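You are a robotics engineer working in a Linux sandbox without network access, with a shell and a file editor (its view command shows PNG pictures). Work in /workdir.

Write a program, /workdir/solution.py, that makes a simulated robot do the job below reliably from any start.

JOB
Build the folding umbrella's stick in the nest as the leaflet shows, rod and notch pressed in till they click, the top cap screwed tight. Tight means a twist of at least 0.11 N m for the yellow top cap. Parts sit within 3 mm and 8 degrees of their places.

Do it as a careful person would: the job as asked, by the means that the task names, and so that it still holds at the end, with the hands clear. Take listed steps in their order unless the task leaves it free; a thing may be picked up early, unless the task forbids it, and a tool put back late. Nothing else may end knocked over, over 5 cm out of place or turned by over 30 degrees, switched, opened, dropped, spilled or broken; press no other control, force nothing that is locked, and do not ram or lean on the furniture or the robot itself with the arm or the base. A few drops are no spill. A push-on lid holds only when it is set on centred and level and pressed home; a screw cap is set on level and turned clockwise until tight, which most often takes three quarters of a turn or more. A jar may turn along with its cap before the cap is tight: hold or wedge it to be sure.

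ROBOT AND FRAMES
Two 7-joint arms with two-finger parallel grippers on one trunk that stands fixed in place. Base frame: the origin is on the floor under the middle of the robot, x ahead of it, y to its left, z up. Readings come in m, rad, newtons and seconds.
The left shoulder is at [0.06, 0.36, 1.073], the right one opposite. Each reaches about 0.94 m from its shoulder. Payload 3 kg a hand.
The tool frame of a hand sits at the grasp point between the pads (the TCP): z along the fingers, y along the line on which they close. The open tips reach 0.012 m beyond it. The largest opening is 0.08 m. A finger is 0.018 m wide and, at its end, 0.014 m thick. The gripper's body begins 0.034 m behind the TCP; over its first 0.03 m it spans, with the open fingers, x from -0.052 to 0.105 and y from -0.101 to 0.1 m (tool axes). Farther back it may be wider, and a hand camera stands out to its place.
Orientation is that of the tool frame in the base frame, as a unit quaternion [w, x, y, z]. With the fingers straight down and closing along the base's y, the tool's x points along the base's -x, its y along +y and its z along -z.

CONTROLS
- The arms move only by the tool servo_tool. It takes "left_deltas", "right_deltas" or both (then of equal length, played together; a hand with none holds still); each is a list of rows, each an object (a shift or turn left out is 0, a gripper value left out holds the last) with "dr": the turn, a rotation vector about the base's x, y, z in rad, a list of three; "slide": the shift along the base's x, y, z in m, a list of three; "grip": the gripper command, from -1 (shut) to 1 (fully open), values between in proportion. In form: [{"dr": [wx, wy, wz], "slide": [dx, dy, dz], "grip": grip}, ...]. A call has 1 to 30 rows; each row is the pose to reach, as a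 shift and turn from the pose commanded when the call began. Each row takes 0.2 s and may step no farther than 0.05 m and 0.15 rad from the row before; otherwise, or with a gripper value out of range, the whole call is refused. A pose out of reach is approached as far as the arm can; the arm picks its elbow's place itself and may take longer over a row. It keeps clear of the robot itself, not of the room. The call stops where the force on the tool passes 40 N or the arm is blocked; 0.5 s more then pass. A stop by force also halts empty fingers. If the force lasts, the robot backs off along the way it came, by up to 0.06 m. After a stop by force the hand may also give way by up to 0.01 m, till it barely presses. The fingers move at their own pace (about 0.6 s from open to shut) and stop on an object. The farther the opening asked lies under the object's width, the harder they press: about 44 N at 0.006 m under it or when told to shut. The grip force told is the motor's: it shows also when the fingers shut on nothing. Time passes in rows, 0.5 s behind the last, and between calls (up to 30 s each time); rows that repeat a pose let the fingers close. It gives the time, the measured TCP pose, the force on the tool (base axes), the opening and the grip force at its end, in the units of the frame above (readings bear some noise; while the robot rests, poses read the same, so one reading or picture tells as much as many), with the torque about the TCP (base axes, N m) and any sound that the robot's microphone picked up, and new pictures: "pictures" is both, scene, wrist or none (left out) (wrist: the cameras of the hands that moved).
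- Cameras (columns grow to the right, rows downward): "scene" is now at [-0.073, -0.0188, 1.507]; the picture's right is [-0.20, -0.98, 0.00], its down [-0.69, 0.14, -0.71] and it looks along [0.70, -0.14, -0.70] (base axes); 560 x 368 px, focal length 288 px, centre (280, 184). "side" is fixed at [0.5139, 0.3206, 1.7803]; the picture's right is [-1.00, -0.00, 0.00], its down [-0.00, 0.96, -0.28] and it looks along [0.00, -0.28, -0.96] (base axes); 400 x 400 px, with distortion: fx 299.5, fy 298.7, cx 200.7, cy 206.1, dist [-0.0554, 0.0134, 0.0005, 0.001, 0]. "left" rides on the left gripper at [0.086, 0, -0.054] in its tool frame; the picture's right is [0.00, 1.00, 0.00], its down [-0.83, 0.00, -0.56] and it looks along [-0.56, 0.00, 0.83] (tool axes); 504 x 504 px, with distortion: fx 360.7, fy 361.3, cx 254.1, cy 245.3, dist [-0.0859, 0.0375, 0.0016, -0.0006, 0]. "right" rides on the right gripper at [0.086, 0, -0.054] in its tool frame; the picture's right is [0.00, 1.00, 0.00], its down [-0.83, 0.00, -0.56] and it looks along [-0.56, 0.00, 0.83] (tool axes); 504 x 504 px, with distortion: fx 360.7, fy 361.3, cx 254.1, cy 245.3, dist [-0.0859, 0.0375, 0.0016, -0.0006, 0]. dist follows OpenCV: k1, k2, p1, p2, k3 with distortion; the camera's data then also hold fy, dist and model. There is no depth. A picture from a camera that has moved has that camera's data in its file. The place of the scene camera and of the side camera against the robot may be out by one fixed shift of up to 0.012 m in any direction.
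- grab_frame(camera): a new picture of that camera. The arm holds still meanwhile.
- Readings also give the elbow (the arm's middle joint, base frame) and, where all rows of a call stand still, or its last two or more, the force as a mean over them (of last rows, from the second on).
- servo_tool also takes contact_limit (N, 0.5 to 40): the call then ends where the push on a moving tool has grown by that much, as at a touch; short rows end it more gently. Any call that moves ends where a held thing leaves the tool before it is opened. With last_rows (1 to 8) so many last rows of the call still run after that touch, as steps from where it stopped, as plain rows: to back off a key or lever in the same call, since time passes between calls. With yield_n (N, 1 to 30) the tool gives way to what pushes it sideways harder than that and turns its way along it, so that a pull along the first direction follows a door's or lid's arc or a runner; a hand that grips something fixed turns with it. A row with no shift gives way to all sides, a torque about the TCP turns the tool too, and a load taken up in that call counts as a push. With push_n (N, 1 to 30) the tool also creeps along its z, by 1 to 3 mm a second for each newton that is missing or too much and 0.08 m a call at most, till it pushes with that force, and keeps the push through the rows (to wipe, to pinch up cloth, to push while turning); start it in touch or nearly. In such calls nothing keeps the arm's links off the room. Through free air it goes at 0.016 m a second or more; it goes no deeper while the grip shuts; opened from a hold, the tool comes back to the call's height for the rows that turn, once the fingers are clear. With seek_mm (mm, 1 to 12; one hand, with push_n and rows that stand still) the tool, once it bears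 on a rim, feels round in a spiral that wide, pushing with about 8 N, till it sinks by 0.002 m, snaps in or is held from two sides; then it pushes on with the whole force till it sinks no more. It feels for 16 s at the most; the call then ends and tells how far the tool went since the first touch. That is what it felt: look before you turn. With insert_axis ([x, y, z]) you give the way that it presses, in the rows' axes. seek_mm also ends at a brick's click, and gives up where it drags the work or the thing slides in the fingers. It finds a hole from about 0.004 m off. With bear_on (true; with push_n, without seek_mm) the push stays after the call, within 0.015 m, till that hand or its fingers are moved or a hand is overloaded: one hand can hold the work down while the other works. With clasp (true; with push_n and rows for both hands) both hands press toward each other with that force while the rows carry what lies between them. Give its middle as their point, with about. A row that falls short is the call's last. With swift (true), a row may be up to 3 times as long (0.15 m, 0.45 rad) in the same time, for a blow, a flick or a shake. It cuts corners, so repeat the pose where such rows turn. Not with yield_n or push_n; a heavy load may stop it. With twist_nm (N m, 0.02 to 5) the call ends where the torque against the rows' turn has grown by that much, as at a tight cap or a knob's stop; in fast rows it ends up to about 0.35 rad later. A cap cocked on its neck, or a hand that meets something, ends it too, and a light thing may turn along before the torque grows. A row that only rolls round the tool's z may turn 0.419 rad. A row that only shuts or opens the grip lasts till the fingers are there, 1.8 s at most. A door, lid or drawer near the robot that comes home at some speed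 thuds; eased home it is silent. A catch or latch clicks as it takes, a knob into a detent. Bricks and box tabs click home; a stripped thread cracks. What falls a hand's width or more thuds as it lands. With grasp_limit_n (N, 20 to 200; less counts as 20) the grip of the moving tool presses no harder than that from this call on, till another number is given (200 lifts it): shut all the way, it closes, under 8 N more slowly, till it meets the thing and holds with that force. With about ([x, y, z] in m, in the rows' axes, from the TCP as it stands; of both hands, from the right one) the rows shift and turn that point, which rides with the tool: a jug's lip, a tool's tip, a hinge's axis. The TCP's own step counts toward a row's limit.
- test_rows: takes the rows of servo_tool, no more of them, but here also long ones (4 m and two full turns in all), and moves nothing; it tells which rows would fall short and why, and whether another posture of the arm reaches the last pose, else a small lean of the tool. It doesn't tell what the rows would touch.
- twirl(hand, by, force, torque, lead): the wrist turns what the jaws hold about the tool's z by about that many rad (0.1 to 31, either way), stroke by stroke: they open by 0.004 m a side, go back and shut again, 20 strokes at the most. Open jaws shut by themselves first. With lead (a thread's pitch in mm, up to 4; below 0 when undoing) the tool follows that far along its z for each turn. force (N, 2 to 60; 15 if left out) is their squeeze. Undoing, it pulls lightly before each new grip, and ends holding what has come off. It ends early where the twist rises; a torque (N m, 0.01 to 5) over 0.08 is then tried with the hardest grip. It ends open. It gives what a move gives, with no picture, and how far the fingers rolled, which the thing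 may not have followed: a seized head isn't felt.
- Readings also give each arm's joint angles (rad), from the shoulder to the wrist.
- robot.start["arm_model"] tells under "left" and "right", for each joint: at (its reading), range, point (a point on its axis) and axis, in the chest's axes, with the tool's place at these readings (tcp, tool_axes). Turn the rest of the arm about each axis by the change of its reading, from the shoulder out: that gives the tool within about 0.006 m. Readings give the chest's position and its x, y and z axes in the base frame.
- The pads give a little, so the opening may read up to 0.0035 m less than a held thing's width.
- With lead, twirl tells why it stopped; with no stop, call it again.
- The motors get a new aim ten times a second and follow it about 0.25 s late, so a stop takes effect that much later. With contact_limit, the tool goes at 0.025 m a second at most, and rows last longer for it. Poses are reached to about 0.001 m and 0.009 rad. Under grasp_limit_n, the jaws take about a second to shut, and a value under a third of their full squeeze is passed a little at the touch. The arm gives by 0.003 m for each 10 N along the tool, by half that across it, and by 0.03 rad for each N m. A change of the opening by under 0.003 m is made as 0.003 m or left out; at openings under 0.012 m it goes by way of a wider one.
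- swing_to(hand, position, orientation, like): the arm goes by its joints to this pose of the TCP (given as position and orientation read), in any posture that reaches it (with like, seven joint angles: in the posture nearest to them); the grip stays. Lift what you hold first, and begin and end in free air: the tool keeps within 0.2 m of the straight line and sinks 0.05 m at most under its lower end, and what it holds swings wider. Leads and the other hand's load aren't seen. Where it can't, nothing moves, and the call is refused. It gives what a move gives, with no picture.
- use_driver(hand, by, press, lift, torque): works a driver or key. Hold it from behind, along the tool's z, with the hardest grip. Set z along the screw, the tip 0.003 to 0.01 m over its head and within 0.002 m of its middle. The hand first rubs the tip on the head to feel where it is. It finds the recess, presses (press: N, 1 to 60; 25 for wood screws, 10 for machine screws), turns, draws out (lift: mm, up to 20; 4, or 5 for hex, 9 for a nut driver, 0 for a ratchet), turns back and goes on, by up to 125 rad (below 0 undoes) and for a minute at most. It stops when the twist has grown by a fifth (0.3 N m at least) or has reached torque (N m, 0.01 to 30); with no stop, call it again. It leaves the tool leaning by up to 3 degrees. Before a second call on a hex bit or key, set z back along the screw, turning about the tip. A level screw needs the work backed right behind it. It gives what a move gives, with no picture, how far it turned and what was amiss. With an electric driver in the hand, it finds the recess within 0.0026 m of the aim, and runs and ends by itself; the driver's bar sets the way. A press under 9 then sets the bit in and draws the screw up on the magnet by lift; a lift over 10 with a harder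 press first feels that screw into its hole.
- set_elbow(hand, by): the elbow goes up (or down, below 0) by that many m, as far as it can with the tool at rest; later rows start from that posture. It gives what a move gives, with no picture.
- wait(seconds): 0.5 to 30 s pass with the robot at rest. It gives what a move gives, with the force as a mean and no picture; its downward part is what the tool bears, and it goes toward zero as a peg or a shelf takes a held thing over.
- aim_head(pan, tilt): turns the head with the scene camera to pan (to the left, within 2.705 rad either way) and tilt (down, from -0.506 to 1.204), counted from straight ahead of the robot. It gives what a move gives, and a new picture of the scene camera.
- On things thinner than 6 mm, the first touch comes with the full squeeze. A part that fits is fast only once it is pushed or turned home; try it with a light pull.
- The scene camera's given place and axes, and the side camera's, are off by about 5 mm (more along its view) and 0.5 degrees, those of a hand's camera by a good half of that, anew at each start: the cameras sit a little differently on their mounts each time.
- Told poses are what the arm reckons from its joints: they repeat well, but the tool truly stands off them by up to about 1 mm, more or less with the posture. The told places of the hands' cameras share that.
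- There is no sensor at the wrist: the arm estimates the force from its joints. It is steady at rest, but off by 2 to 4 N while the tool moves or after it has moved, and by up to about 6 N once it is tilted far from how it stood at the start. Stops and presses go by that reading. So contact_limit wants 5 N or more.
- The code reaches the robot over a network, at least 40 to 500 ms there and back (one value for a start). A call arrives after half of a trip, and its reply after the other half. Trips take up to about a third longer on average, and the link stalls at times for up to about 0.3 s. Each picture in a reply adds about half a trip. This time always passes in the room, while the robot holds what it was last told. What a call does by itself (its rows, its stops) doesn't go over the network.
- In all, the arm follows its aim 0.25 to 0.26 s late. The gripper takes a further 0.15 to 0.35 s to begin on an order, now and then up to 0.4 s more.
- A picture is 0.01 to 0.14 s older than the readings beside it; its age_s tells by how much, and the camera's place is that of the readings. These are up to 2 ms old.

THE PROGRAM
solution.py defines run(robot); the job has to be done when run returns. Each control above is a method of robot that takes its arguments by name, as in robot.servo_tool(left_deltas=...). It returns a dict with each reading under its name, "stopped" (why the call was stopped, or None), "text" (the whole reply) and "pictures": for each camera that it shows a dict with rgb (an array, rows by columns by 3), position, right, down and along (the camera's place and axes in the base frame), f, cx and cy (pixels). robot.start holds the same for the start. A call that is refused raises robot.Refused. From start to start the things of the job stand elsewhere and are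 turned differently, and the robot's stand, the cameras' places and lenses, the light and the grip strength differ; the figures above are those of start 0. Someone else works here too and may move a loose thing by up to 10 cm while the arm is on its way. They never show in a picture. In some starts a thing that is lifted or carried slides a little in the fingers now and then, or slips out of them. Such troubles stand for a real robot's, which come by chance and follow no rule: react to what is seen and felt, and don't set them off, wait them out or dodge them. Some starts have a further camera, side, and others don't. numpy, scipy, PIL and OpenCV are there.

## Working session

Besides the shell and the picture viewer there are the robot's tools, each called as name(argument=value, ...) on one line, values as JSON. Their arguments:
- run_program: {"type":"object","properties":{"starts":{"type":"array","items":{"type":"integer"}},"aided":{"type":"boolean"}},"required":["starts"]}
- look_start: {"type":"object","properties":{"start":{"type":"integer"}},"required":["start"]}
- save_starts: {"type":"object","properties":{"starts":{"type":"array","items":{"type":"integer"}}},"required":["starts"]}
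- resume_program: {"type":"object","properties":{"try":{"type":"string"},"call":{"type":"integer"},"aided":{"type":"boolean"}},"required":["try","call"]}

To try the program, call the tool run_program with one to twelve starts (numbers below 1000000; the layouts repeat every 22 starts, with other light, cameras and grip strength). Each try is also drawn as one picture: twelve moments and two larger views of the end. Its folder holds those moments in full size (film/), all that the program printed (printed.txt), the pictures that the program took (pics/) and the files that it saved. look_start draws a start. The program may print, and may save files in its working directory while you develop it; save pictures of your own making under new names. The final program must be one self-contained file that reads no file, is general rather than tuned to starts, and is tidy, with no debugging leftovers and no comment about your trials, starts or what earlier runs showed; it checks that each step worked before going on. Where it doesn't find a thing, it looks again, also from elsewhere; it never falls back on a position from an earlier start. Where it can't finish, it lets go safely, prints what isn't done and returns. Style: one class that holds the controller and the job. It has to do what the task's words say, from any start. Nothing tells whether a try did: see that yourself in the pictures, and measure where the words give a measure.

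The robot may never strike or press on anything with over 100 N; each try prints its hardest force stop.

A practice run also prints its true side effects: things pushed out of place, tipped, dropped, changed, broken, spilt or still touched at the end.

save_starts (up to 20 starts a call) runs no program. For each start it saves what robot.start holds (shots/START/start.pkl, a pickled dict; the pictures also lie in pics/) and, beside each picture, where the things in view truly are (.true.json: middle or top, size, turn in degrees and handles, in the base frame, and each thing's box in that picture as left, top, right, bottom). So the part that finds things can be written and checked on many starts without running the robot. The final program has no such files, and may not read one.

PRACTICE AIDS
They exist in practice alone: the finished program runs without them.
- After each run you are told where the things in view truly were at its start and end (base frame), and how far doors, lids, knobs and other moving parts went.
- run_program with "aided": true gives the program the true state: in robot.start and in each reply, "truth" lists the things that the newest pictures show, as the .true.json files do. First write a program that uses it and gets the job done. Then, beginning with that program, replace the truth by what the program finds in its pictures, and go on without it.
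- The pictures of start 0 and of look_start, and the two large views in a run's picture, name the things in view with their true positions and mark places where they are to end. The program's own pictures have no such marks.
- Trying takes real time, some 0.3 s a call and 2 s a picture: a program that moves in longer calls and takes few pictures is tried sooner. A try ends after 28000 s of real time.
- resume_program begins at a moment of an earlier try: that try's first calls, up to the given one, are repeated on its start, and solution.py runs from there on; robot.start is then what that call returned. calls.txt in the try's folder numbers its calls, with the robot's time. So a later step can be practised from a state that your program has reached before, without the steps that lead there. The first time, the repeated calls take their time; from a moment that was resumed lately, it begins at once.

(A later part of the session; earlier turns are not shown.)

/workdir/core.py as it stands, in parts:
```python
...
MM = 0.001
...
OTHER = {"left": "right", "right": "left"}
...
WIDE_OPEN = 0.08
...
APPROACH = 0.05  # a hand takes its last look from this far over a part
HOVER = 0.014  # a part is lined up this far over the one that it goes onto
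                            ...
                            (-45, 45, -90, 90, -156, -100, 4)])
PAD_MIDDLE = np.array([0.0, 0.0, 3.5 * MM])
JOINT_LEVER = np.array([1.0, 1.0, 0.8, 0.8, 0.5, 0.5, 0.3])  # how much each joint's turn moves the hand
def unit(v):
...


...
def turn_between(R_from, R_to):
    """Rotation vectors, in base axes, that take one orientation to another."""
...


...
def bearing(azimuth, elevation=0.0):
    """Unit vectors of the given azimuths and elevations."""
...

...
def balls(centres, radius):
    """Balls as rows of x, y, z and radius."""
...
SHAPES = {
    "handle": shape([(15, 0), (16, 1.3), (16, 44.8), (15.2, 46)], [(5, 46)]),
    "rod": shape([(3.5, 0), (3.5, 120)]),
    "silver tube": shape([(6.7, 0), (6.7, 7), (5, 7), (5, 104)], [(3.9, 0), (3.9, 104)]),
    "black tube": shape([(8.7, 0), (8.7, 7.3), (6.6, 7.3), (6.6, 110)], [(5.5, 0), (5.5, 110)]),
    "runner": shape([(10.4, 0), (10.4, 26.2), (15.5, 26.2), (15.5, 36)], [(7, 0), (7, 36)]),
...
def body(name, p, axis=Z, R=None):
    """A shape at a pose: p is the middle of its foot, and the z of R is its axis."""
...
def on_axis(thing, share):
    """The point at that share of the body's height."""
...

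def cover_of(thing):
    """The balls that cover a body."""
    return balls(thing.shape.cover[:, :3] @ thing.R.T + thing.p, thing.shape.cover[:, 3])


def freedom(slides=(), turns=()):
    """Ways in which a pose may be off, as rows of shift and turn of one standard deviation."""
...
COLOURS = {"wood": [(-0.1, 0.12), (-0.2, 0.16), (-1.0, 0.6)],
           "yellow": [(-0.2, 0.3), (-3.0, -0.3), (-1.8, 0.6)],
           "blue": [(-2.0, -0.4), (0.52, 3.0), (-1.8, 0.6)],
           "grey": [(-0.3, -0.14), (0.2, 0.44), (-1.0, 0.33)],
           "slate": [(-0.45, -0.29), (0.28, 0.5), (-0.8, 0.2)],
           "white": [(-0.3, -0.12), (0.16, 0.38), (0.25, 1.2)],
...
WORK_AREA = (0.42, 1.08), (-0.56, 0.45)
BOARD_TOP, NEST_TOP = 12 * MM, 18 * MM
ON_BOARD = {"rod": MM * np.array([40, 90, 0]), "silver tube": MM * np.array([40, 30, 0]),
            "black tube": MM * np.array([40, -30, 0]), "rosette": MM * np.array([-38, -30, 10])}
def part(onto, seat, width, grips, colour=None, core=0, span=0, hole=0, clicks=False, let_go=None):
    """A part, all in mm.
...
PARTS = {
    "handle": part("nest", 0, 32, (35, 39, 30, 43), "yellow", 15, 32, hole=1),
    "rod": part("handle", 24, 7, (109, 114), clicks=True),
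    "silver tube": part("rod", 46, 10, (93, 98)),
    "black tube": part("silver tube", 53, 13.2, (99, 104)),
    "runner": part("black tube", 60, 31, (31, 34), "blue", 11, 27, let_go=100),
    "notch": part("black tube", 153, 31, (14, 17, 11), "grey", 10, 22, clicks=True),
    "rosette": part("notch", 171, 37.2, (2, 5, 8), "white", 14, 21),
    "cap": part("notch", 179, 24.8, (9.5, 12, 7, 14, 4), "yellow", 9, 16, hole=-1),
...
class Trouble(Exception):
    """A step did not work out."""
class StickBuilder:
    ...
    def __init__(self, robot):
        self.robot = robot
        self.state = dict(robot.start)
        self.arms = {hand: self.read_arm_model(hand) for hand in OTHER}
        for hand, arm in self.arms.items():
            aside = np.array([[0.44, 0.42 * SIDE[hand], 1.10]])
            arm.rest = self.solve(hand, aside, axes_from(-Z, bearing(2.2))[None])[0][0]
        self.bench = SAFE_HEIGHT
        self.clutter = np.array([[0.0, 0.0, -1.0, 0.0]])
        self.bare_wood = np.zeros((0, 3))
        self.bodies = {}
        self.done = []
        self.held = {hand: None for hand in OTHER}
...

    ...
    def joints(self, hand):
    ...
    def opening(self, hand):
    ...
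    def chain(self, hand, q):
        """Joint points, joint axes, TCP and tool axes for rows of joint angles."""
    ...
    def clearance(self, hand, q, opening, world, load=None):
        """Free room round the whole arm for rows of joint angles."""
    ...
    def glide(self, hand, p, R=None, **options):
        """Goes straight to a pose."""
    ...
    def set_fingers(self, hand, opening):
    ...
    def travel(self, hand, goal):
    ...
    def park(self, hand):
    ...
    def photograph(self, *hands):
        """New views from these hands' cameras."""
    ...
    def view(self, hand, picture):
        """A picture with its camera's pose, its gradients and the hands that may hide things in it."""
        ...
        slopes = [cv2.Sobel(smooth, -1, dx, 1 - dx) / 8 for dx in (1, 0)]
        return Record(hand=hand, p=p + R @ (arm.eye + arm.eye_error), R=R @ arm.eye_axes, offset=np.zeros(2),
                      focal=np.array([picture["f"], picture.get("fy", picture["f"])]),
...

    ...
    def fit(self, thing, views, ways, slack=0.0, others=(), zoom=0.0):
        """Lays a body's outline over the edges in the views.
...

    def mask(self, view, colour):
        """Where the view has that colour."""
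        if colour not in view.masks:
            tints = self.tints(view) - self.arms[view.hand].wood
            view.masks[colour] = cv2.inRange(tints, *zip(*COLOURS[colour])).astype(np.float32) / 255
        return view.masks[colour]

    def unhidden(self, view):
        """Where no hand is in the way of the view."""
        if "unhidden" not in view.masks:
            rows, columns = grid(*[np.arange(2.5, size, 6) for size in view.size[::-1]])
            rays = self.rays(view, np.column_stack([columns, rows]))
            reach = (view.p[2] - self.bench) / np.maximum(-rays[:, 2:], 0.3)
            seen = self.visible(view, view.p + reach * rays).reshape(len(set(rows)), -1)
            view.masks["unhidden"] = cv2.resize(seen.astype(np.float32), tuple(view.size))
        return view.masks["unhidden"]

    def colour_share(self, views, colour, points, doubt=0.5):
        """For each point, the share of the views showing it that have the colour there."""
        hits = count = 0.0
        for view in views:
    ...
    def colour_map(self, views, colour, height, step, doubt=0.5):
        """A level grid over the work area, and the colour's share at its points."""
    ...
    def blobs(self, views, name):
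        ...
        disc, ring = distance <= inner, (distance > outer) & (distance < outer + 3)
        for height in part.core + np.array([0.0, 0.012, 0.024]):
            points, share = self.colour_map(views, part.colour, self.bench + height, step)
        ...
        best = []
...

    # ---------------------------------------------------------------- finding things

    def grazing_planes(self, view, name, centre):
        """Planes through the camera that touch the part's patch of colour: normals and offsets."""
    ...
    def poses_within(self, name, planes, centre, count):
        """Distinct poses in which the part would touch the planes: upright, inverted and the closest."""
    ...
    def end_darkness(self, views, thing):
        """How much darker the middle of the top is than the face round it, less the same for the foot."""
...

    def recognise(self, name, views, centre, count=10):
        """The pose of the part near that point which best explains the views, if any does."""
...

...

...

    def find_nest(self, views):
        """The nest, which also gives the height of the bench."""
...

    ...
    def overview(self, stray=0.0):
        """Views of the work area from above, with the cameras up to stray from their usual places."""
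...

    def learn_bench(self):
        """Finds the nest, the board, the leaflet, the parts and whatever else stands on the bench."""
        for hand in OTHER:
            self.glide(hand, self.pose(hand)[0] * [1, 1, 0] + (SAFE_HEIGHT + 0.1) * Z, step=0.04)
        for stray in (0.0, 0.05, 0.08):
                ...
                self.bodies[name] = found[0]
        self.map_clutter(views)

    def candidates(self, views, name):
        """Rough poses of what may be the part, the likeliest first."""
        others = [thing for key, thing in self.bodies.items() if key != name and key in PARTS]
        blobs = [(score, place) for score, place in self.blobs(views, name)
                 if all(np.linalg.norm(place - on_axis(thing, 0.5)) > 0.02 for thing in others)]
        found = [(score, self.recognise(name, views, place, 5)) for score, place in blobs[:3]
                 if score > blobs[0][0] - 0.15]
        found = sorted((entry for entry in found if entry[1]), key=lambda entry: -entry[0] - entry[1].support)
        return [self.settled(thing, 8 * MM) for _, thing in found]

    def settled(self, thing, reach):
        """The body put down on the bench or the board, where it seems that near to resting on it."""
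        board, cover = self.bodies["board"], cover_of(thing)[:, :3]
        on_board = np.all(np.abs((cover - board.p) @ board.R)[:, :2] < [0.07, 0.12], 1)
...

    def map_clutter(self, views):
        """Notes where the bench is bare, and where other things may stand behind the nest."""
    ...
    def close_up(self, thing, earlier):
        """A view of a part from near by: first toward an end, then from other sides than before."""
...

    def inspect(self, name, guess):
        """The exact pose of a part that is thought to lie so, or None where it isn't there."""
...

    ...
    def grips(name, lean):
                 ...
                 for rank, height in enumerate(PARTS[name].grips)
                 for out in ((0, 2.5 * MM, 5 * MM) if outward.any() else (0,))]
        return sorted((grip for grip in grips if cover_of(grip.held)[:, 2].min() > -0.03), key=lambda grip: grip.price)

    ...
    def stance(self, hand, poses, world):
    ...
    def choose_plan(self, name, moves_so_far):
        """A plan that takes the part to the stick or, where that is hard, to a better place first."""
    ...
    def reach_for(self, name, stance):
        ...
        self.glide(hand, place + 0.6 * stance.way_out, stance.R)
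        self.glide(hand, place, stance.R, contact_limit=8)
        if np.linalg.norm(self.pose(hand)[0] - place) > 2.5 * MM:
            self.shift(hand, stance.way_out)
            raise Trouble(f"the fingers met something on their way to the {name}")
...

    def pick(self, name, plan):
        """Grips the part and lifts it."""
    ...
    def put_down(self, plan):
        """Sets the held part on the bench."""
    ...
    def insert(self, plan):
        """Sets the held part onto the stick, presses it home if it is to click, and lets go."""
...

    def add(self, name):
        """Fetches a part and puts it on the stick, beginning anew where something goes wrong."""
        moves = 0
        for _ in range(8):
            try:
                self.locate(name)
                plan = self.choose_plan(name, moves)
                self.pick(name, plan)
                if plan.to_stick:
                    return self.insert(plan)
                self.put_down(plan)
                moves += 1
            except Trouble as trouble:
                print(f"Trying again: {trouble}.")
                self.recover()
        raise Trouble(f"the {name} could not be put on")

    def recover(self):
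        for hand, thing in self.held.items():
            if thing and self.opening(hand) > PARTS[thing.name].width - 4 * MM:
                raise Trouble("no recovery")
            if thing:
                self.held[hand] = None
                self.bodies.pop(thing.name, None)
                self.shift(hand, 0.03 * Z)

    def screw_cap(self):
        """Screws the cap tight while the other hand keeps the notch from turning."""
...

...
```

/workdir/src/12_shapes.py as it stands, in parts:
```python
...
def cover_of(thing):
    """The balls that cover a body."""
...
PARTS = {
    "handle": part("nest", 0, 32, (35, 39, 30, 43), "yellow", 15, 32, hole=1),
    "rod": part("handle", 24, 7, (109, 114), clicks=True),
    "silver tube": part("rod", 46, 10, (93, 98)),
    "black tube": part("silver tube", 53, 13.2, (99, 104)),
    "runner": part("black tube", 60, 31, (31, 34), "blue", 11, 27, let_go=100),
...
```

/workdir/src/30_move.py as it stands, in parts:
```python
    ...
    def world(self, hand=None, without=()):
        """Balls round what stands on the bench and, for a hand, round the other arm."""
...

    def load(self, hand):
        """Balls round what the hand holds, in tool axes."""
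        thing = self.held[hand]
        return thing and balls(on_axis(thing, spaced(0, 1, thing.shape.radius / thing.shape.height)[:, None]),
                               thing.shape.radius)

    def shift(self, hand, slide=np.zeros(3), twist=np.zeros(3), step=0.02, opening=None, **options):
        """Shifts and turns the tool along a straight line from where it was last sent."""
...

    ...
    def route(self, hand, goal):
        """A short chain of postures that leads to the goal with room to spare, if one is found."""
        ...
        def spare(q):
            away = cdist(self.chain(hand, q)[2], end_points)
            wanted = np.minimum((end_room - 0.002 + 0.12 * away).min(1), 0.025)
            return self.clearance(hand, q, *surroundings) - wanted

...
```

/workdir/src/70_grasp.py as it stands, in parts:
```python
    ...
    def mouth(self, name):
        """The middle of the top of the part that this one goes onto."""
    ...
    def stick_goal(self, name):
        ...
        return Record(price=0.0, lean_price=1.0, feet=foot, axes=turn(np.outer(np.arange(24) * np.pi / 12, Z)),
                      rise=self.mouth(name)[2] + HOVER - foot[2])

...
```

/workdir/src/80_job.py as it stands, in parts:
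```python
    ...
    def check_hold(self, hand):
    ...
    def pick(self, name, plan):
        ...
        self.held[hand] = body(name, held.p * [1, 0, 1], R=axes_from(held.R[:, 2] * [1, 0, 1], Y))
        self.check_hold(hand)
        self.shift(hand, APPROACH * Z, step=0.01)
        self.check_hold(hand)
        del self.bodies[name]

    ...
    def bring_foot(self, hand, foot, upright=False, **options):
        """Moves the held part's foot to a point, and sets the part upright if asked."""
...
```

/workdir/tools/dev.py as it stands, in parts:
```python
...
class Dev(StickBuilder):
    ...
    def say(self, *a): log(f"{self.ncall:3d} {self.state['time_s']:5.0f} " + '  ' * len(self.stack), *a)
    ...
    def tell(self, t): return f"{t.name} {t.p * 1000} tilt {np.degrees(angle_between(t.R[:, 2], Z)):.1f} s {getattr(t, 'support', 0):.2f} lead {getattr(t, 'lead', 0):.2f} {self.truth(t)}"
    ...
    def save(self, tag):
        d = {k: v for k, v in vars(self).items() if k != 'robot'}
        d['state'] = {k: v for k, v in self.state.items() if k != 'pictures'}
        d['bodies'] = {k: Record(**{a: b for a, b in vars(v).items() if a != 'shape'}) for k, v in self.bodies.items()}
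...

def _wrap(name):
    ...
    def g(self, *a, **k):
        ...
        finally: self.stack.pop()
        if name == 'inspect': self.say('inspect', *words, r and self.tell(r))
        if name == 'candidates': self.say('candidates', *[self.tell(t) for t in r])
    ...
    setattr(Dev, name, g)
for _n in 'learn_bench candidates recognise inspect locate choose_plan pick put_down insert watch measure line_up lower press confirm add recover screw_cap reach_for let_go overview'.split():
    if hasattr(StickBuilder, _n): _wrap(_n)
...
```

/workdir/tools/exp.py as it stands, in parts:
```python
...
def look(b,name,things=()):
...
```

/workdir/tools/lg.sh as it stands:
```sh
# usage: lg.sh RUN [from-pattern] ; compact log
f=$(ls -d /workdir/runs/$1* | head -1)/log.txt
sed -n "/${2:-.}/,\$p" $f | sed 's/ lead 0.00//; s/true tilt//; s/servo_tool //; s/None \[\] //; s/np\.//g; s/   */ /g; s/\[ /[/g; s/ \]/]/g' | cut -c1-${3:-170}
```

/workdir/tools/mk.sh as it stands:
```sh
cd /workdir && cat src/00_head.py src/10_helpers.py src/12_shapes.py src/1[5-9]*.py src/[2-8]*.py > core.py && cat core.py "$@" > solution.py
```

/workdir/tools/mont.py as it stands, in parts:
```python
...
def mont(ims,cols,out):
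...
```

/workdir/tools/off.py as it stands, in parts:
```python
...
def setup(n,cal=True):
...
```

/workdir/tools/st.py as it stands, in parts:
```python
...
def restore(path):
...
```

```bash
cd /workdir && sh tools/lg.sh 020_start11 'add notch' 170 | grep -v -e reach_for -e let_go; grep -c . runs/020_start11/log.txt
```

```text
144 298 ===== add notch real 218s
155 322 inspect notch notch [739.97 91.01 720.34] tilt 0.6 s 0.49 lead 0.21 err [0.11 -0.03 0.34] 0
155 322 plan left stick cost 0.58 (0.44,0.14) lean 0 foot [0. 0. 17.5] to [720.63 179.53 908.74] tilt 0 1s
155 322 pick notch
161 338 fit notch [740.08 91.21 720.43] tilt 0.6 s 0.43 err [0.23 0.17 0.42] 0 moved [0.12 0.21 0.08] off [0. 0.]
163 342 . left [740.4 90.5 737.3] F [0.1 0. 0.4] open 41.5
165 346 insert
173 363 watch True [609.9 232.9 923.4]
173 363 line_up left
174 364 fit 5 [720.07 180.22 738.26] tilt 0.3 s 0.54 moved [-0.1 0.31 0.01] off [-0.04 -1.11 0.27 0.71]
174 364 fit black tube [720.46 179.33 791.25] tilt 0.3 s 0.60 err [0.66 0.47 0.25] 0 moved [0.41 -0.23 0.] off [-0.04 -1.11 0.27 0.71]
174 364 fit notch [721.34 179.84 915.96] tilt 0.9 s 0.51 err [0.57 -0.16 0.96] 0 moved [0.03 -0.06 0.55] off [-0.29 -0.7 -0.48 1.32]
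174 364 fit notch [721.43 179.72 915.91] tilt 1.0 s 0.51 err [0.69 -0.31 0.91] 0 moved [0.13 -0.18 0.49] off [0.04 -0.76 -0.42 1.3]
176 368 fit 5 [720.13 180.19 738.25] tilt 0.2 s 0.53 moved [-0.04 0.27 0.01] off [-0.02 -0.98 0.25 0.72]
176 368 fit black tube [720.53 179.27 791.25] tilt 0.3 s 0.59 err [0.65 0.48 0.25] 0 moved [0.07 -0.06 0.] off [-0.02 -0.98 0.25 0.72]
176 368 fit notch [720.87 178.87 915.78] tilt 0.1 s 0.50 err [-0.14 -0.11 0.78] 1 moved [-0.16 -0.04 0.1] off [-0.19 -0.66 -0.35 1.27]
176 368 fit notch [720.9 178.78 915.77] tilt 0.0 s 0.50 err [-0.11 -0.21 0.77] 1 moved [-0.14 -0.13 0.09] off [0.05 -0.66 -0.35 1.2]
179 373 . left [719.8 179.4 909.4] F [1.3 0.6 4.1] open 29.7
179 373 lower (True_, False) [720.7 179.27 893.08] F [1.3 0.6 4.1] err [0.66 0.29 1.08] 1
181 376 . left None ['heard: snap'] [721.2 179.4 907.8] F [-0.6 0.2 14.5] open 30.0
182 377 press True [721.44 179.57 891.78] F [0.9 -0.8 3.6] err [0.36 0.59 0.78] 1
184 381 confirm notch
185 382 fit 5 [720.11 180.22 738.25] tilt 0.5 s 0.55 moved [-0.06 0.3 0.] off [0.24 -1.09 0.4 0.82]
185 382 fit notch [720.52 179.46 891.75] tilt 0.4 s 0.47 err [0.61 0.45 0.75] 0 moved [-0.27 -0.23 0.51] off [0.32 -0.9 0.13 1.15]
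185 382 ===== add rosette real 268s
185 382 plan left stick cost 0.37 (0.19,0.18) lean 0 foot [0. 0. 5.5] to [720.52 179.46 914.74] tilt 0 1s
185 382 pick rosette
194 399 fit rosette [652.31 -79.58 742.34] tilt 0.0 s 0.62 err [0.31 0.42 0.34] 0 moved [0.42 1.02 0.1] off [0. 0.]
196 402 . left [652.9 -80. 747.7] F [1.2 -0.4 -1.] open 46.7
198 406 insert
203 416 watch True [624.8 27.5 953.2]
203 416 line_up left
204 416 fit 6 [719.84 180.05 738.23] tilt 0.1 s 0.26 moved [-0.33 0.14 -0.01] off [0.87 -1.18 -0.78 -0.78]
204 416 fit notch [720.9 179.06 891.24] tilt 0.1 s 0.12 err [1.89 -35.92 1.24] 13 moved [0.38 -0.4 0.] off [0.87 -1.18 -0.78 -0.78]
204 416 fit rosette [720.14 179.87 936.14] tilt 0.6 s 0.56 err [0.16 0.86 1.14] 0 moved [0.23 -0.04 0.9] off [0.56 -1.13 -0.72 -0.71]
204 416 fit rosette [720.12 179.74 936.18] tilt 0.7 s 0.57 err [0.15 0.73 1.18] 0 moved [0.2 -0.17 0.94] off [0.75 -1.18 -0.74 -0.75]
204 416 TROUBLE the rosette and the notch can't be made out
204 416 recover
204 416 TROUBLE no recovery
FAILED no recovery
end ['handle', 'rod', 'silver tube', 'black tube', 'runner', 'notch'] real 290s
153
```

```bash
cd /workdir && sed -n 185,204p runs/020_start11/calls.txt | tr '\n' ';'; ls runs/020_start11/pics | tail -12 | tr '\n' ' '; python3 - <<'EOF'
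import sys,glob; sys.path.insert(0,'/workdir/tools')
from mont import mont
import numpy as np,cv2
from PIL import Image
fs=sorted(glob.glob('/workdir/runs/020_start11/pics/*.png'))[-5:]+sorted(glob.glob('/workdir/runs/020_start11/film/*'))[-1:]
print(fs)
mont([cv2.resize(np.array(Image.open(f).convert('RGB')),(504,504)) for f in fs],3,'/workdir/v/a.png')
EOF
```

```text
185 381.8 s servo_tool;186 385.3 s swing_to;187 387.1 s swing_to;188 389.3 s swing_to;189 391.5 s swing_to;190 393.1 s servo_tool;191 394.6 s swing_to;192 396.4 s swing_to;193 397.6 s swing_to;194 398.6 s servo_tool;195 400.1 s servo_tool;196 402.3 s servo_tool;197 403.7 s servo_tool;198 405.7 s servo_tool;199 407.1 s swing_to;200 408.7 s swing_to;201 409.9 s servo_tool;202 413.1 s swing_to;203 415.6 s swing_to;204 416.5 s servo_tool;213_right.json 213_right.png 222_left.json 222_left.png 222_right.json 222_right.png 232_left.json 232_left.png 243_left.json 243_left.png 243_right.json 243_right.png ['/workdir/runs/020_start11/pics/222_left.png', '/workdir/runs/020_start11/pics/222_right.png', '/workdir/runs/020_start11/pics/232_left.png', '/workdir/runs/020_start11/pics/243_left.png', '/workdir/runs/020_start11/pics/243_right.png', '/workdir/runs/020_start11/film/11_417s.png']
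```

View /workdir/v/a.png

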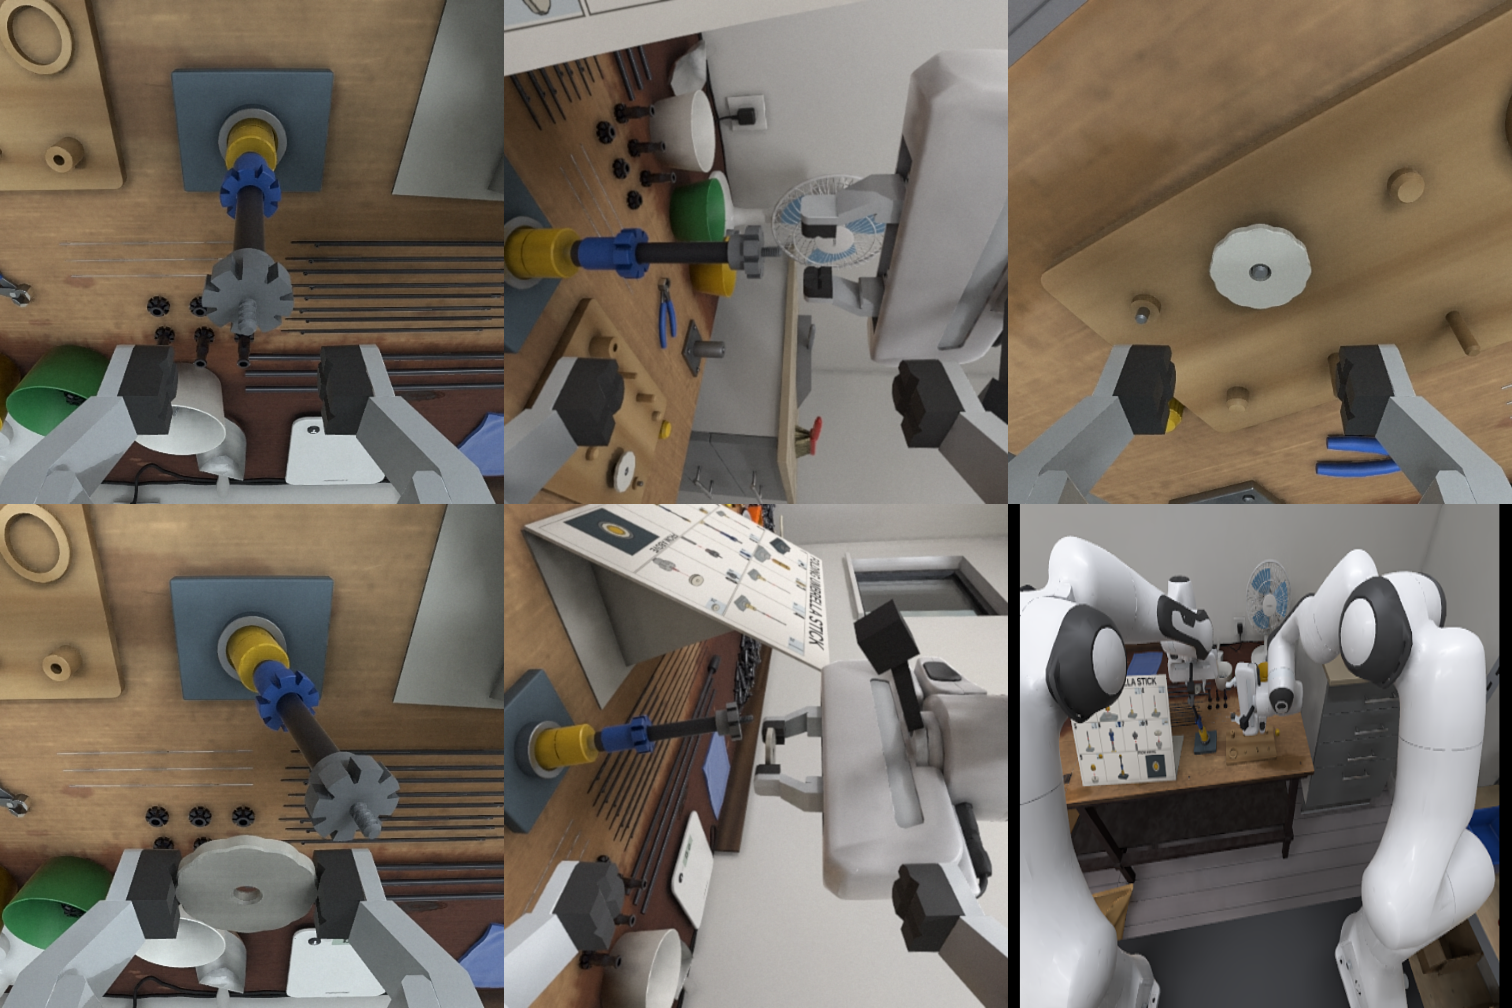

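```bash
cd /workdir && cat >> tools/st.py <<'EOF'
def shot(path):
    f=glob.glob('/workdir/runs/'+path)[0]; d=pickle.load(open(f,'rb')); import os
    st=sorted(glob.glob(os.path.dirname(f)+'/state_*')); st=[s for s in st if int(s.split('state_')[1][:3])<=int(f.split('shot_')[1][:3])][-1:] or st[:1]
    b=restore(st[0].split('/runs/')[1]); b.state.update(d['state']); b.arms=d['arms']; b.bench=d['bench']; b.bodies=d['bodies']; b.held=d['held']; b.T=d['T']
    for v in [*b.bodies.values(),*b.held.values()]:
        if v: v.shape=SHAPES[v.name]
    return b,[b.view(h,{**p,'rgb':cv2.imdecode(p['rgb'],1)}) for h,p in d['pics'].items()]
EOF
cat > /tmp/a.py <<'EOF'
import sys; sys.path.insert(0,'/workdir/tools')
from st import *
b,V=shot('020_start11/shot_194*')
pl=b.choose_plan('rosette',0)
b2,_=shot('020_start11/shot_204*'); print('planned',pl.put.before,'real',b2.joints('left'), 'pick',pl.pick.before,b.joints('left'))
b.held['left']=pl.held; b.state['left_opening']=.0367; del b.bodies['rosette']
L=b.route('left',pl.put.before)
for a,c in L:
    q=a+np.outer(np.linspace(0,1,14),c-a); print(np.c_[b.chain('left',q)[2],b.clearance('left',q,.0367,b.world('left'),b.load('left'))].round(3).tolist(), np.abs((c-a)*JOINT_LEVER).max())
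EOF
python3 /tmp/a.py
```

```text
planned [ 0.268  0.547 -0.001  1.634  0.001  0.961  0.266] real [ 0.267  0.546  0.     1.635 -0.002  0.96   0.267] pick [ 0.64   0.944 -0.     1.333  0.     0.864  0.116] [ 0.635  0.944  0.007  1.333 -0.009  0.864  0.122]
[[0.652, -0.081, 0.798, 0.028], [0.652, -0.081, 0.801, 0.031], [0.652, -0.081, 0.804, 0.034], [0.652, -0.081, 0.807, 0.037], [0.652, -0.081, 0.81, 0.04], [0.652, -0.081, 0.813, 0.043], [0.652, -0.081, 0.816, 0.046], [0.652, -0.081, 0.82, 0.049], [0.652, -0.081, 0.823, 0.052], [0.652, -0.081, 0.826, 0.055], [0.652, -0.081, 0.829, 0.058], [0.652, -0.081, 0.832, 0.06], [0.652, -0.081, 0.835, 0.06], [0.652, -0.081, 0.838, 0.06]] 0.07199896762246438
[[0.652, -0.081, 0.838, 0.06], [0.662, -0.062, 0.847, 0.06], [0.671, -0.043, 0.855, 0.06], [0.679, -0.023, 0.863, 0.06], [0.687, -0.003, 0.872, 0.06], [0.694, 0.016, 0.88, 0.041], [0.7, 0.037, 0.888, 0.024], [0.705, 0.057, 0.896, 0.015], [0.71, 0.077, 0.904, 0.012], [0.714, 0.098, 0.911, 0.02], [0.716, 0.118, 0.919, 0.013], [0.719, 0.139, 0.926, 0.005], [0.72, 0.159, 0.934, -0.0], [0.721, 0.179, 0.941, -0.005]] 0.36692944859001564
```

```bash
cd /workdir && python3 - <<'EOF'
s=open('src/30_move.py').read()
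a=s.index('    def load('); b=s.index('    def shift(')
s=s[:a]+'''    def load(self, hand):
        """Balls over what the hand holds, in tool axes."""
        return self.held[hand] and balls(cover_of(self.held[hand])[::3, :3], 3 * MM)

'''+s[b:]
s=s.replace("np.minimum((end_room - 0.002 + 0.12 * away).min(1), 0.025)","np.minimum((end_room - 0.002 + 0.3 * away).min(1), 0.025)")
open('src/30_move.py','w').write(s)
s=open('src/70_grasp.py').read()
s=s.replace("rise=self.mouth(name)[2] + HOVER - foot[2])","rise=self.mouth(name)[2] + APPROACH - foot[2])")
open('src/70_grasp.py','w').write(s)
s=open('src/80_job.py').read()
s=s.replace('''        self.check_hold(hand)
        watched =''','''        self.check_hold(hand)
        self.bring_foot(hand, self.mouth(name) + HOVER * Z, contact_limit=6)
        watched =''')
open('src/80_job.py','w').write(s)
s=open('src/12_shapes.py').read()
s=s.replace("32, (35, 39, 30, 43)","32, (30, 35, 39, 43)").replace("(109, 114)","(92, 100, 108, 114, 75)").replace("(93, 98)","(76, 84, 92, 98, 60)").replace("(99, 104)","(82, 90, 98, 104, 65)")
open('src/12_shapes.py','w').write(s)
EOF
sh tools/mk.sh tools/dev.py; cat > /tmp/a.py <<'EOF'
import sys; sys.path.insert(0,'/workdir/tools')
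from off import *
E=[]
for n in (1,2,3,4,5,6,7,9,12,14,15,19,20):
    d,b,V=setup(n); E+=[b.arms[h].eye_error*1000 for h in OTHER]
E=np.array(E); print(E.mean(0),E.std(0))
EOF
python3 /tmp/a.py; cat > /tmp/e.py <<'EOF'

np.set_printoptions(suppress=True, linewidth=220, precision=1)
def run(robot):
    s=dict(robot.start); print(np.array(s['right_position'])*1000)
    def go(d,**k):
        n=max(1,int(np.linalg.norm(d)/.01))
        return robot.servo_tool(right_deltas=[{'slide':(np.array(d)*i/n).tolist(),**k.pop('row',{})} for i in range(1,n+1)],**k)
    go([0,0,.05]); s=go([-.01,.07,0])
    for g in (0.0,-0.6):
        s=go([0,0,.745-s['right_position'][2]],row={'grip':g}); s=robot.wait(seconds=1)
        s=go([0,0,-.03],contact_limit=6); print('touch',np.array(s['right_position'])*1000,s['right_ft_force'],s['stopped'][:30])
        for k in range(4):
            s=go([0,0,-.002]); print(np.array(s['right_position'])*1000,s['right_ft_force'])
        s=go([0,0,.03])
EOF
sh tools/mk.sh /tmp/e.py
```

```text
[ 0.41 -0.27 -0.95] [2.15 2.14 2.92]
```

resume_program(try="017_start0", call=49)

```text
start 0: the program ran to its end; ended at 121 s after 18 calls; force stops 0; side effects: none; picture: runs/021_start0/film.png
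truly, at the start (base frame, m): yellow handle middle [0.574, -0.312, 0.743], turned 70.0 degrees; silver tube middle [0.76, -0.156, 0.784], turned -95.0 degrees; black tube middle [0.754, -0.215, 0.787], turned -95.0 degrees; blue runner middle [0.692, -0.278, 0.75], turned -107.0 degrees; white rosette middle [0.677, -0.209, 0.744], turned -95.0 degrees; thin inner rod middle [0.765, -0.096, 0.792], turned -95.0 degrees; grey notch middle [0.729, -0.353, 0.735], turned -63.0 degrees; yellow top cap middle [0.563, -0.159, 0.728], turned 45.0 degrees; handle nest middle [0.72, 0.03, 0.736], turned -90.0 degrees; stick leaflet middle [0.689, 0.355, 0.853], turned -84.0 degrees; stick parts board middle [0.717, -0.182, 0.737], turned -95.0 degrees; stretcher middle [0.828, 0.189, 0.721], turned to 0.0 degrees (shut 0.0, open 165.0)
truly, at the end (base frame, m): yellow handle middle [0.614, -0.348, 0.743], turned 70.0 degrees; silver tube middle [0.76, -0.156, 0.784], turned -95.0 degrees; black tube middle [0.754, -0.215, 0.787], turned -95.0 degrees; blue runner middle [0.692, -0.278, 0.75], turned -107.0 degrees; white rosette middle [0.677, -0.209, 0.744], turned -95.0 degrees; thin inner rod middle [0.765, -0.096, 0.792], turned -95.0 degrees; grey notch middle [0.729, -0.353, 0.735], turned -63.0 degrees; yellow top cap middle [0.563, -0.159, 0.728], turned 45.0 degrees; stick parts board middle [0.717, -0.182, 0.737], turned -95.0 degrees; handle of the blue end nippers middle [0.854, -0.243, 0.725], turned to 15.0 degrees (shut 0.0, open 15.0); blue end nippers middle [0.872, -0.25, 0.725], turned -118.0 degrees; handle nest middle [0.72, 0.03, 0.736], turned -90.0 degrees; single notch middle [0.905, -0.07, 0.726], turned -60.0 degrees; stick leaflet middle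 [0.689, 0.355, 0.853], turned -84.0 degrees; single notch middle [0.905, -0.025, 0.726], turned -75.0 degrees; single runner middle [0.95, -0.07, 0.742], turned -50.0 degrees
truly, parts that move: stretcher turns from 0 (shut) to 165 (open) degrees: 0 at the start, 0 to 0 on the way, 0 at the end; handle of the blue end nippers turns from 0 (shut) to 15 (open) degrees: 15 at the start, 15 to 15 on the way, 15 at the end
[ 614.7 -347.4  759.7]
touch [ 604.7 -277.1  732.9] [0.6, -3.0, 0.4] stopped in row 2 (right hand):
[ 604.8 -277.1  732.9] [-1.4, -3.2, 5.3]
[ 604.8 -277.1  732.8] [-3.2, -3.6, 9.9]
[ 604.8 -277.1  732.8] [-4.8, -4.1, 14.6]
[ 604.8 -277.1  732.8] [-6.6, -4.2, 19.3]
touch [ 604.8 -277.5  732.9] [0.5, -3.0, 2.8] stopped in row 2 (right hand):
[ 604.8 -277.6  732.9] [-0.9, -3.2, 6.9]
[ 604.8 -277.5  732.8] [-2.8, -3.6, 11.7]
[ 604.8 -277.5  732.8] [-4.6, -4.0, 16.6]
[ 604.8 -277.5  732.8] [-6.5, -4.2, 21.1]
```

```bash
cd /workdir && python3 - <<'EOF'
def sub(f,*pairs):
    s=open(f).read()
    for a,b in zip(pairs[::2],pairs[1::2]):
        assert a in s,(f,a)
        s=s.replace(a,b)
    open(f,'w').write(s)
def cut(f,start,end,new):
    s=open(f).read(); a=s.index(start); b=s.index(end,a) if end else len(s)
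    open(f,'w').write(s[:a]+new+s[b:])
import inspect
open('tools/ed.py','w').write('''def sub(f,*pairs):
    f='/workdir/'+f; s=open(f).read()
    for a,b in zip(pairs[::2],pairs[1::2]):
        assert a in s,(f,a)
        s=s.replace(a,b)
    open(f,'w').write(s)
def cut(f,start,end,new):
    f='/workdir/'+f; s=open(f).read(); a=s.index(start); b=s.index(end,a) if end else len(s)
    open(f,'w').write(s[:a]+new+s[b:])
''')
cut('src/50_find.py','    def mask(','    def unhidden','''    def mask(self, view, colour):
        """Where the view has that colour; "new" is what isn't wood and wasn't there at the first look."""
        if colour == "new" and colour not in view.masks:
            view.masks[colour] = (1 - self.mask(view, "wood")) * self.changes(view)
        elif colour not in view.masks:
            tints = self.tints(view) - self.arms[view.hand].wood
            view.masks[colour] = cv2.inRange(tints, *zip(*COLOURS[colour])).astype(np.float32) / 255
        return view.masks[colour]

    def changes(self, view):
        """Where the view differs from the first one from the same place; all over if there is none."""
        for first in self.first_views:
            if np.linalg.norm(first.p - view.p) < 5 * MM and np.linalg.norm(turn_between(first.R, view.R)) < 0.02:
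                before, now, near = self.tints(first), self.tints(view), np.ones((5, 5))
                now -= np.median(now - before, (0, 1))
                beyond = np.maximum(now - cv2.dilate(before, near), cv2.erode(before, near) - now)
                return np.any(beyond > [0.05, 0.06, 0.2], 2)
        return True

''')
sub('src/50_find.py','for height in part.core + np.array([0.0, 0.012, 0.024]):','for height in min(part.core, SHAPES[name].height) + np.array([0.0, 0.012, 0.024]):',
'''    # ---------------------------------------------------------------- finding things
''','''    def streaks(self, views, name):
        """Rough poses in which a long part would explain what is new in the views, the best first."""
        length, radius = SHAPES[name].height, PARTS[name].width / 2
        maps = [self.colour_map(views, "new", self.bench + radius + rise, 0.004) for rise in (0.0, 0.012, 0.024)]
        seeds = np.vstack([points[share > 0.4] for points, share in maps])
        if not len(seeds):
            return []
        slopes = self.random.choice([0.0, 0.0, 0.15, np.pi / 2], 8000)
        axes = bearing(self.random.uniform(0, 2 * np.pi, len(slopes)), slopes)
        middles = self.random.choice(seeds, len(slopes)) + np.outer(slopes > 1, length / 2 * Z)
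        along = np.append(np.linspace(-0.45, 0.45, 10) * length, [-length / 2 - 8 * MM, length / 2 + 8 * MM])
        for spread in (6 * MM, 3 * MM, 2 * MM, 1 * MM, 0.0):
            line = middles[:, None] + along[:, None] * axes[:, None]
            aside = (radius + 6 * MM) * unit(np.cross(axes, Z + 0.01 * X))[:, None]
            on, left, right = (self.colour_share(views, "new", line + side * aside) for side in (0, 1, -1))
            score = on[:, :-2].mean(1) - 0.15 * on[:, -2:].sum(1) - 0.4 * (left + right).mean(1)
            score -= 10 * np.abs(line[:, :-2, 2].min(1) - self.bench - radius - 6 * MM).clip(8 * MM) - 0.08
            best = np.repeat(np.argsort(-score)[:80], 25)
            jitter = spread * self.random.normal(size=(2, len(best), 3))
            middles, axes, score = middles[best] + jitter[0], unit(axes[best] + 2 * jitter[1] / length), score[best]
        found = []
        for value, middle, axis in zip(score[::25], middles[::25], axes[::25]):
            if value > 0.15 and all(np.linalg.norm(middle - on_axis(other, 0.5)) > 0.04 for other in found):
                found.append(body(name, middle - length / 2 * axis, axis))
        return found

    # ---------------------------------------------------------------- finding things
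''')
cut('src/50_find.py','    def recognise(','    def find_nest','''    def recognise(self, guess, views, count=10):
        """The pose of the part near the guess which best explains the views, if any does."""
        name, centre, poses, doubt = guess.name, on_axis(guess, 0.5), [guess], (2.5 * MM, 2.5 * MM, 6 * MM, 0.05)
        if PARTS[name].colour:
            planes = [self.grazing_planes(view, name, centre) for view in views]
            views = [view for view, own in zip(views, planes) if len(own)]
            if len(views) < 2:
                return None
            poses, doubt = self.poses_within(name, np.vstack(planes), centre, count), (1.5 * MM,) * 3 + (0.12,)

        def refined(pose):
            ways = freedom((pose.R * doubt[:3]).T, doubt[3] * pose.R.T[:2])
            pose = self.fit(pose, views, ways, 1.0, self.others(name))
            pose.worth = pose.support + 0.3 * PARTS[name].hole * np.clip(self.end_darkness(views, pose), -0.3, 0.3)
            return pose

        poses = [refined(pose) for pose in poses]
        best = max(poses, key=lambda pose: pose.worth)
        poses += [refined(best), refined(flipped(best))]
        best = max(poses, key=lambda pose: pose.worth)
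        rivals = [pose.worth for pose in poses if pose.R[:, 2] @ best.R[:, 2] < 0.95]
        best.lead = 1.0 if name in REVERSIBLE else best.worth - max(rivals)
        if name in REVERSIBLE and best.R[2, 2] < 0:
            vars(best).update(vars(flipped(best)))
        return best

''')
sub('src/12_shapes.py','def cover_of(thing):','''def flipped(thing):
    return body(thing.name, on_axis(thing, 1), -thing.R[:, 2])


def cover_of(thing):''','BOARD_TOP, NEST_TOP =','REVERSIBLE = ("rod", "rosette")\nBOARD_TOP, NEST_TOP =','(2, 5, 8)','(2, 5, 8, 9.5)')
sub('src/15_class.py','        self.bodies = {}\n','        self.first_views = []\n        self.bodies = {}\n')
sub('src/40_see.py','return Record(hand=hand, p=p + R @ (arm.eye + arm.eye_error), R=R @ arm.eye_axes, offset=np.zeros(2),','return Record(hand=hand, posture=self.joints(hand),\n                      p=p + R @ (arm.eye + arm.eye_error), R=R @ arm.eye_axes, offset=np.zeros(2),')
sub('src/70_grasp.py','(0, 2.5 * MM, 5 * MM)','(0, 2.5 * MM, 4.5 * MM, 6 * MM)')
cut('src/60_look.py','    def learn_bench','        for hand in OTHER:\n            self.glide','''    def overview_again(self):
        """Views from the places of the first ones."""
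        views = []
        for first in self.first_views:
            self.park(OTHER[first.hand])
            self.set_fingers(first.hand, WIDE_OPEN)
            self.travel(first.hand, first.posture)
            views += self.photograph(first.hand)
        return views

    def learn_bench(self):
        """Finds the nest, the board, the leaflet, the parts and whatever else stands on the bench."""
''')
sub('src/60_look.py','        self.map_clutter(views)\n','        self.map_clutter(views)\n        self.first_views = views\n')
cut('src/60_look.py','    def candidates','    def settled','''    def candidates(self, views, name):
        """Rough poses of what may be the part, the likeliest first."""
        if not PARTS[name].colour:
            return [self.settled(self.recognise(guess, views), 8 * MM) for guess in self.streaks(views, name)[:3]]
        others = [thing for key, thing in self.bodies.items() if key != name and key in PARTS]
        blobs = [(score, place) for score, place in self.blobs(views, name)
                 if all(np.linalg.norm(place - on_axis(thing, 0.5)) > 0.02 for thing in others)]
        found = [(score, self.recognise(body(name, place - SHAPES[name].height / 2 * Z), views, 5))
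                 for score, place in blobs[:3] if score > blobs[0][0] - 0.15]
        found = sorted((entry for entry in found if entry[1]), key=lambda entry: -entry[0] - entry[1].support)
        return [self.settled(thing, 8 * MM) for _, thing in found]

''')
cut('src/60_look.py','    def inspect',None,'''    def inspect(self, guess):
        """The exact pose of a part that is thought to lie so, or None where it isn't there."""
        name, views = guess.name, []
        while len(views) < 4:
            views.append(self.close_up(guess, views))
            if PARTS[name].colour and not len(self.grazing_planes(views[-1], name, on_axis(guess, 0.5))):
                return None
            thing = len(views) > 1 and self.recognise(guess, views)
            if thing and thing.support > 0.33:
                plain = thing.R[2, 2] > 0.98 and thing.lead > 0.1
                if plain or len(views) == 4 or (len(views) == 3 and thing.lead > 0.06):
                    return self.settled(thing, 2.5 * MM)
        return None

    def search(self, name):
        """Places where a part may be: first where it was last seen, then from new looks at the bench."""
        if name in self.bodies:
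            yield self.bodies[name]
        for stray in (0.0, 0.06, 0.09):
            self.bodies.pop(name, None)
            views = self.overview(stray) if stray else self.overview_again()
            yield from self.candidates(views, name)

    def locate(self, name):
        """Measures where a part lies."""
        for guess in self.search(name):
            self.bodies[name] = guess
            thing = self.inspect(guess)
            if thing:
                self.bodies[name] = thing
                return
        self.bodies.pop(name, None)
        raise Trouble(f"the {name} was not found")
''')
sub('src/80_job.py','''        self.glide(hand, place, stance.R, contact_limit=8)
        if np.linalg.norm(self.pose(hand)[0] - place) > 2.5 * MM:
''','''        tips_low = (place + FINGER_TIP * stance.R[:, 2])[2] < cover_of(seen)[:, 2].min() + 2.5 * MM < self.bench + 0.004
        self.glide(hand, place - 2 * MM * tips_low * Z, stance.R, contact_limit=6 if tips_low else 8)
        if np.linalg.norm(self.pose(hand)[0] - place) > 3 * MM:
''')
sub('src/00_head.py','PAD_MIDDLE =','FINGER_TIP = 0.012\nPAD_MIDDLE =')
cut('src/80_job.py','    def add(','    def screw_cap','''    def add(self, name):
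        """Fetches a part and puts it on the stick, beginning anew where something goes wrong."""
        moves = 0
        for attempt in range(8):
            try:
                if attempt or name not in ON_BOARD:
                    self.locate(name)
                plan = self.choose_plan(name, moves)
                self.pick(name, plan)
                if plan.to_stick:
                    return self.insert(plan)
                self.put_down(plan)
                moves += 1
            except Trouble as trouble:
                print(f"Trying again: {trouble}.")
                self.recover()
        raise Trouble(f"the {name} could not be put on")

    def recover(self):
        for hand, thing in self.held.items():
            if thing and self.opening(hand) > PARTS[thing.name].width - 4 * MM:
                raise Trouble("no recovery")
            if thing:
                self.held[hand] = None
                self.shift(hand, 0.03 * Z)

''')
sub('tools/dev.py',"if name == 'inspect': self.say('inspect', *words, r and self.tell(r))","if name == 'inspect': self.say('inspect', r and self.tell(r))","let_go overview'","let_go overview overview_again'",
"        d['state'] =","        d['first_views'] = [Record(**{**vars(v), 'slopes': None, 'masks': {}, 'rgb': v.rgb.astype(np.float16)}) for v in self.first_views] if tag == 'handle' else []\n        d['state'] =",
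"def run(robot):","""DROP = []
def _insert(self, plan, f=Dev.insert):
    name = plan.held.name
    if name in DROP:
        DROP.remove(name); p = self.pose(plan.hand)[0]
        self.shift(plan.hand, (self.mouth(name) - p) * [.4, .4, 0] + .03 * Z); self.set_fingers(plan.hand, .03 + PARTS[name].width); self.set_fingers(plan.hand, 0); self.say('DROPPED', name); self.check_hold(plan.hand)
    return f(self, plan)
Dev.insert = _insert
def run(robot):""")
EOF
echo "DROP += ['rod','silver tube','black tube','rosette']; Dev.screw_cap = lambda self: None" > /tmp/x.py; sh tools/mk.sh tools/dev.py /tmp/x.py; python3 -c "
import core"
```

```text
(no output)
```

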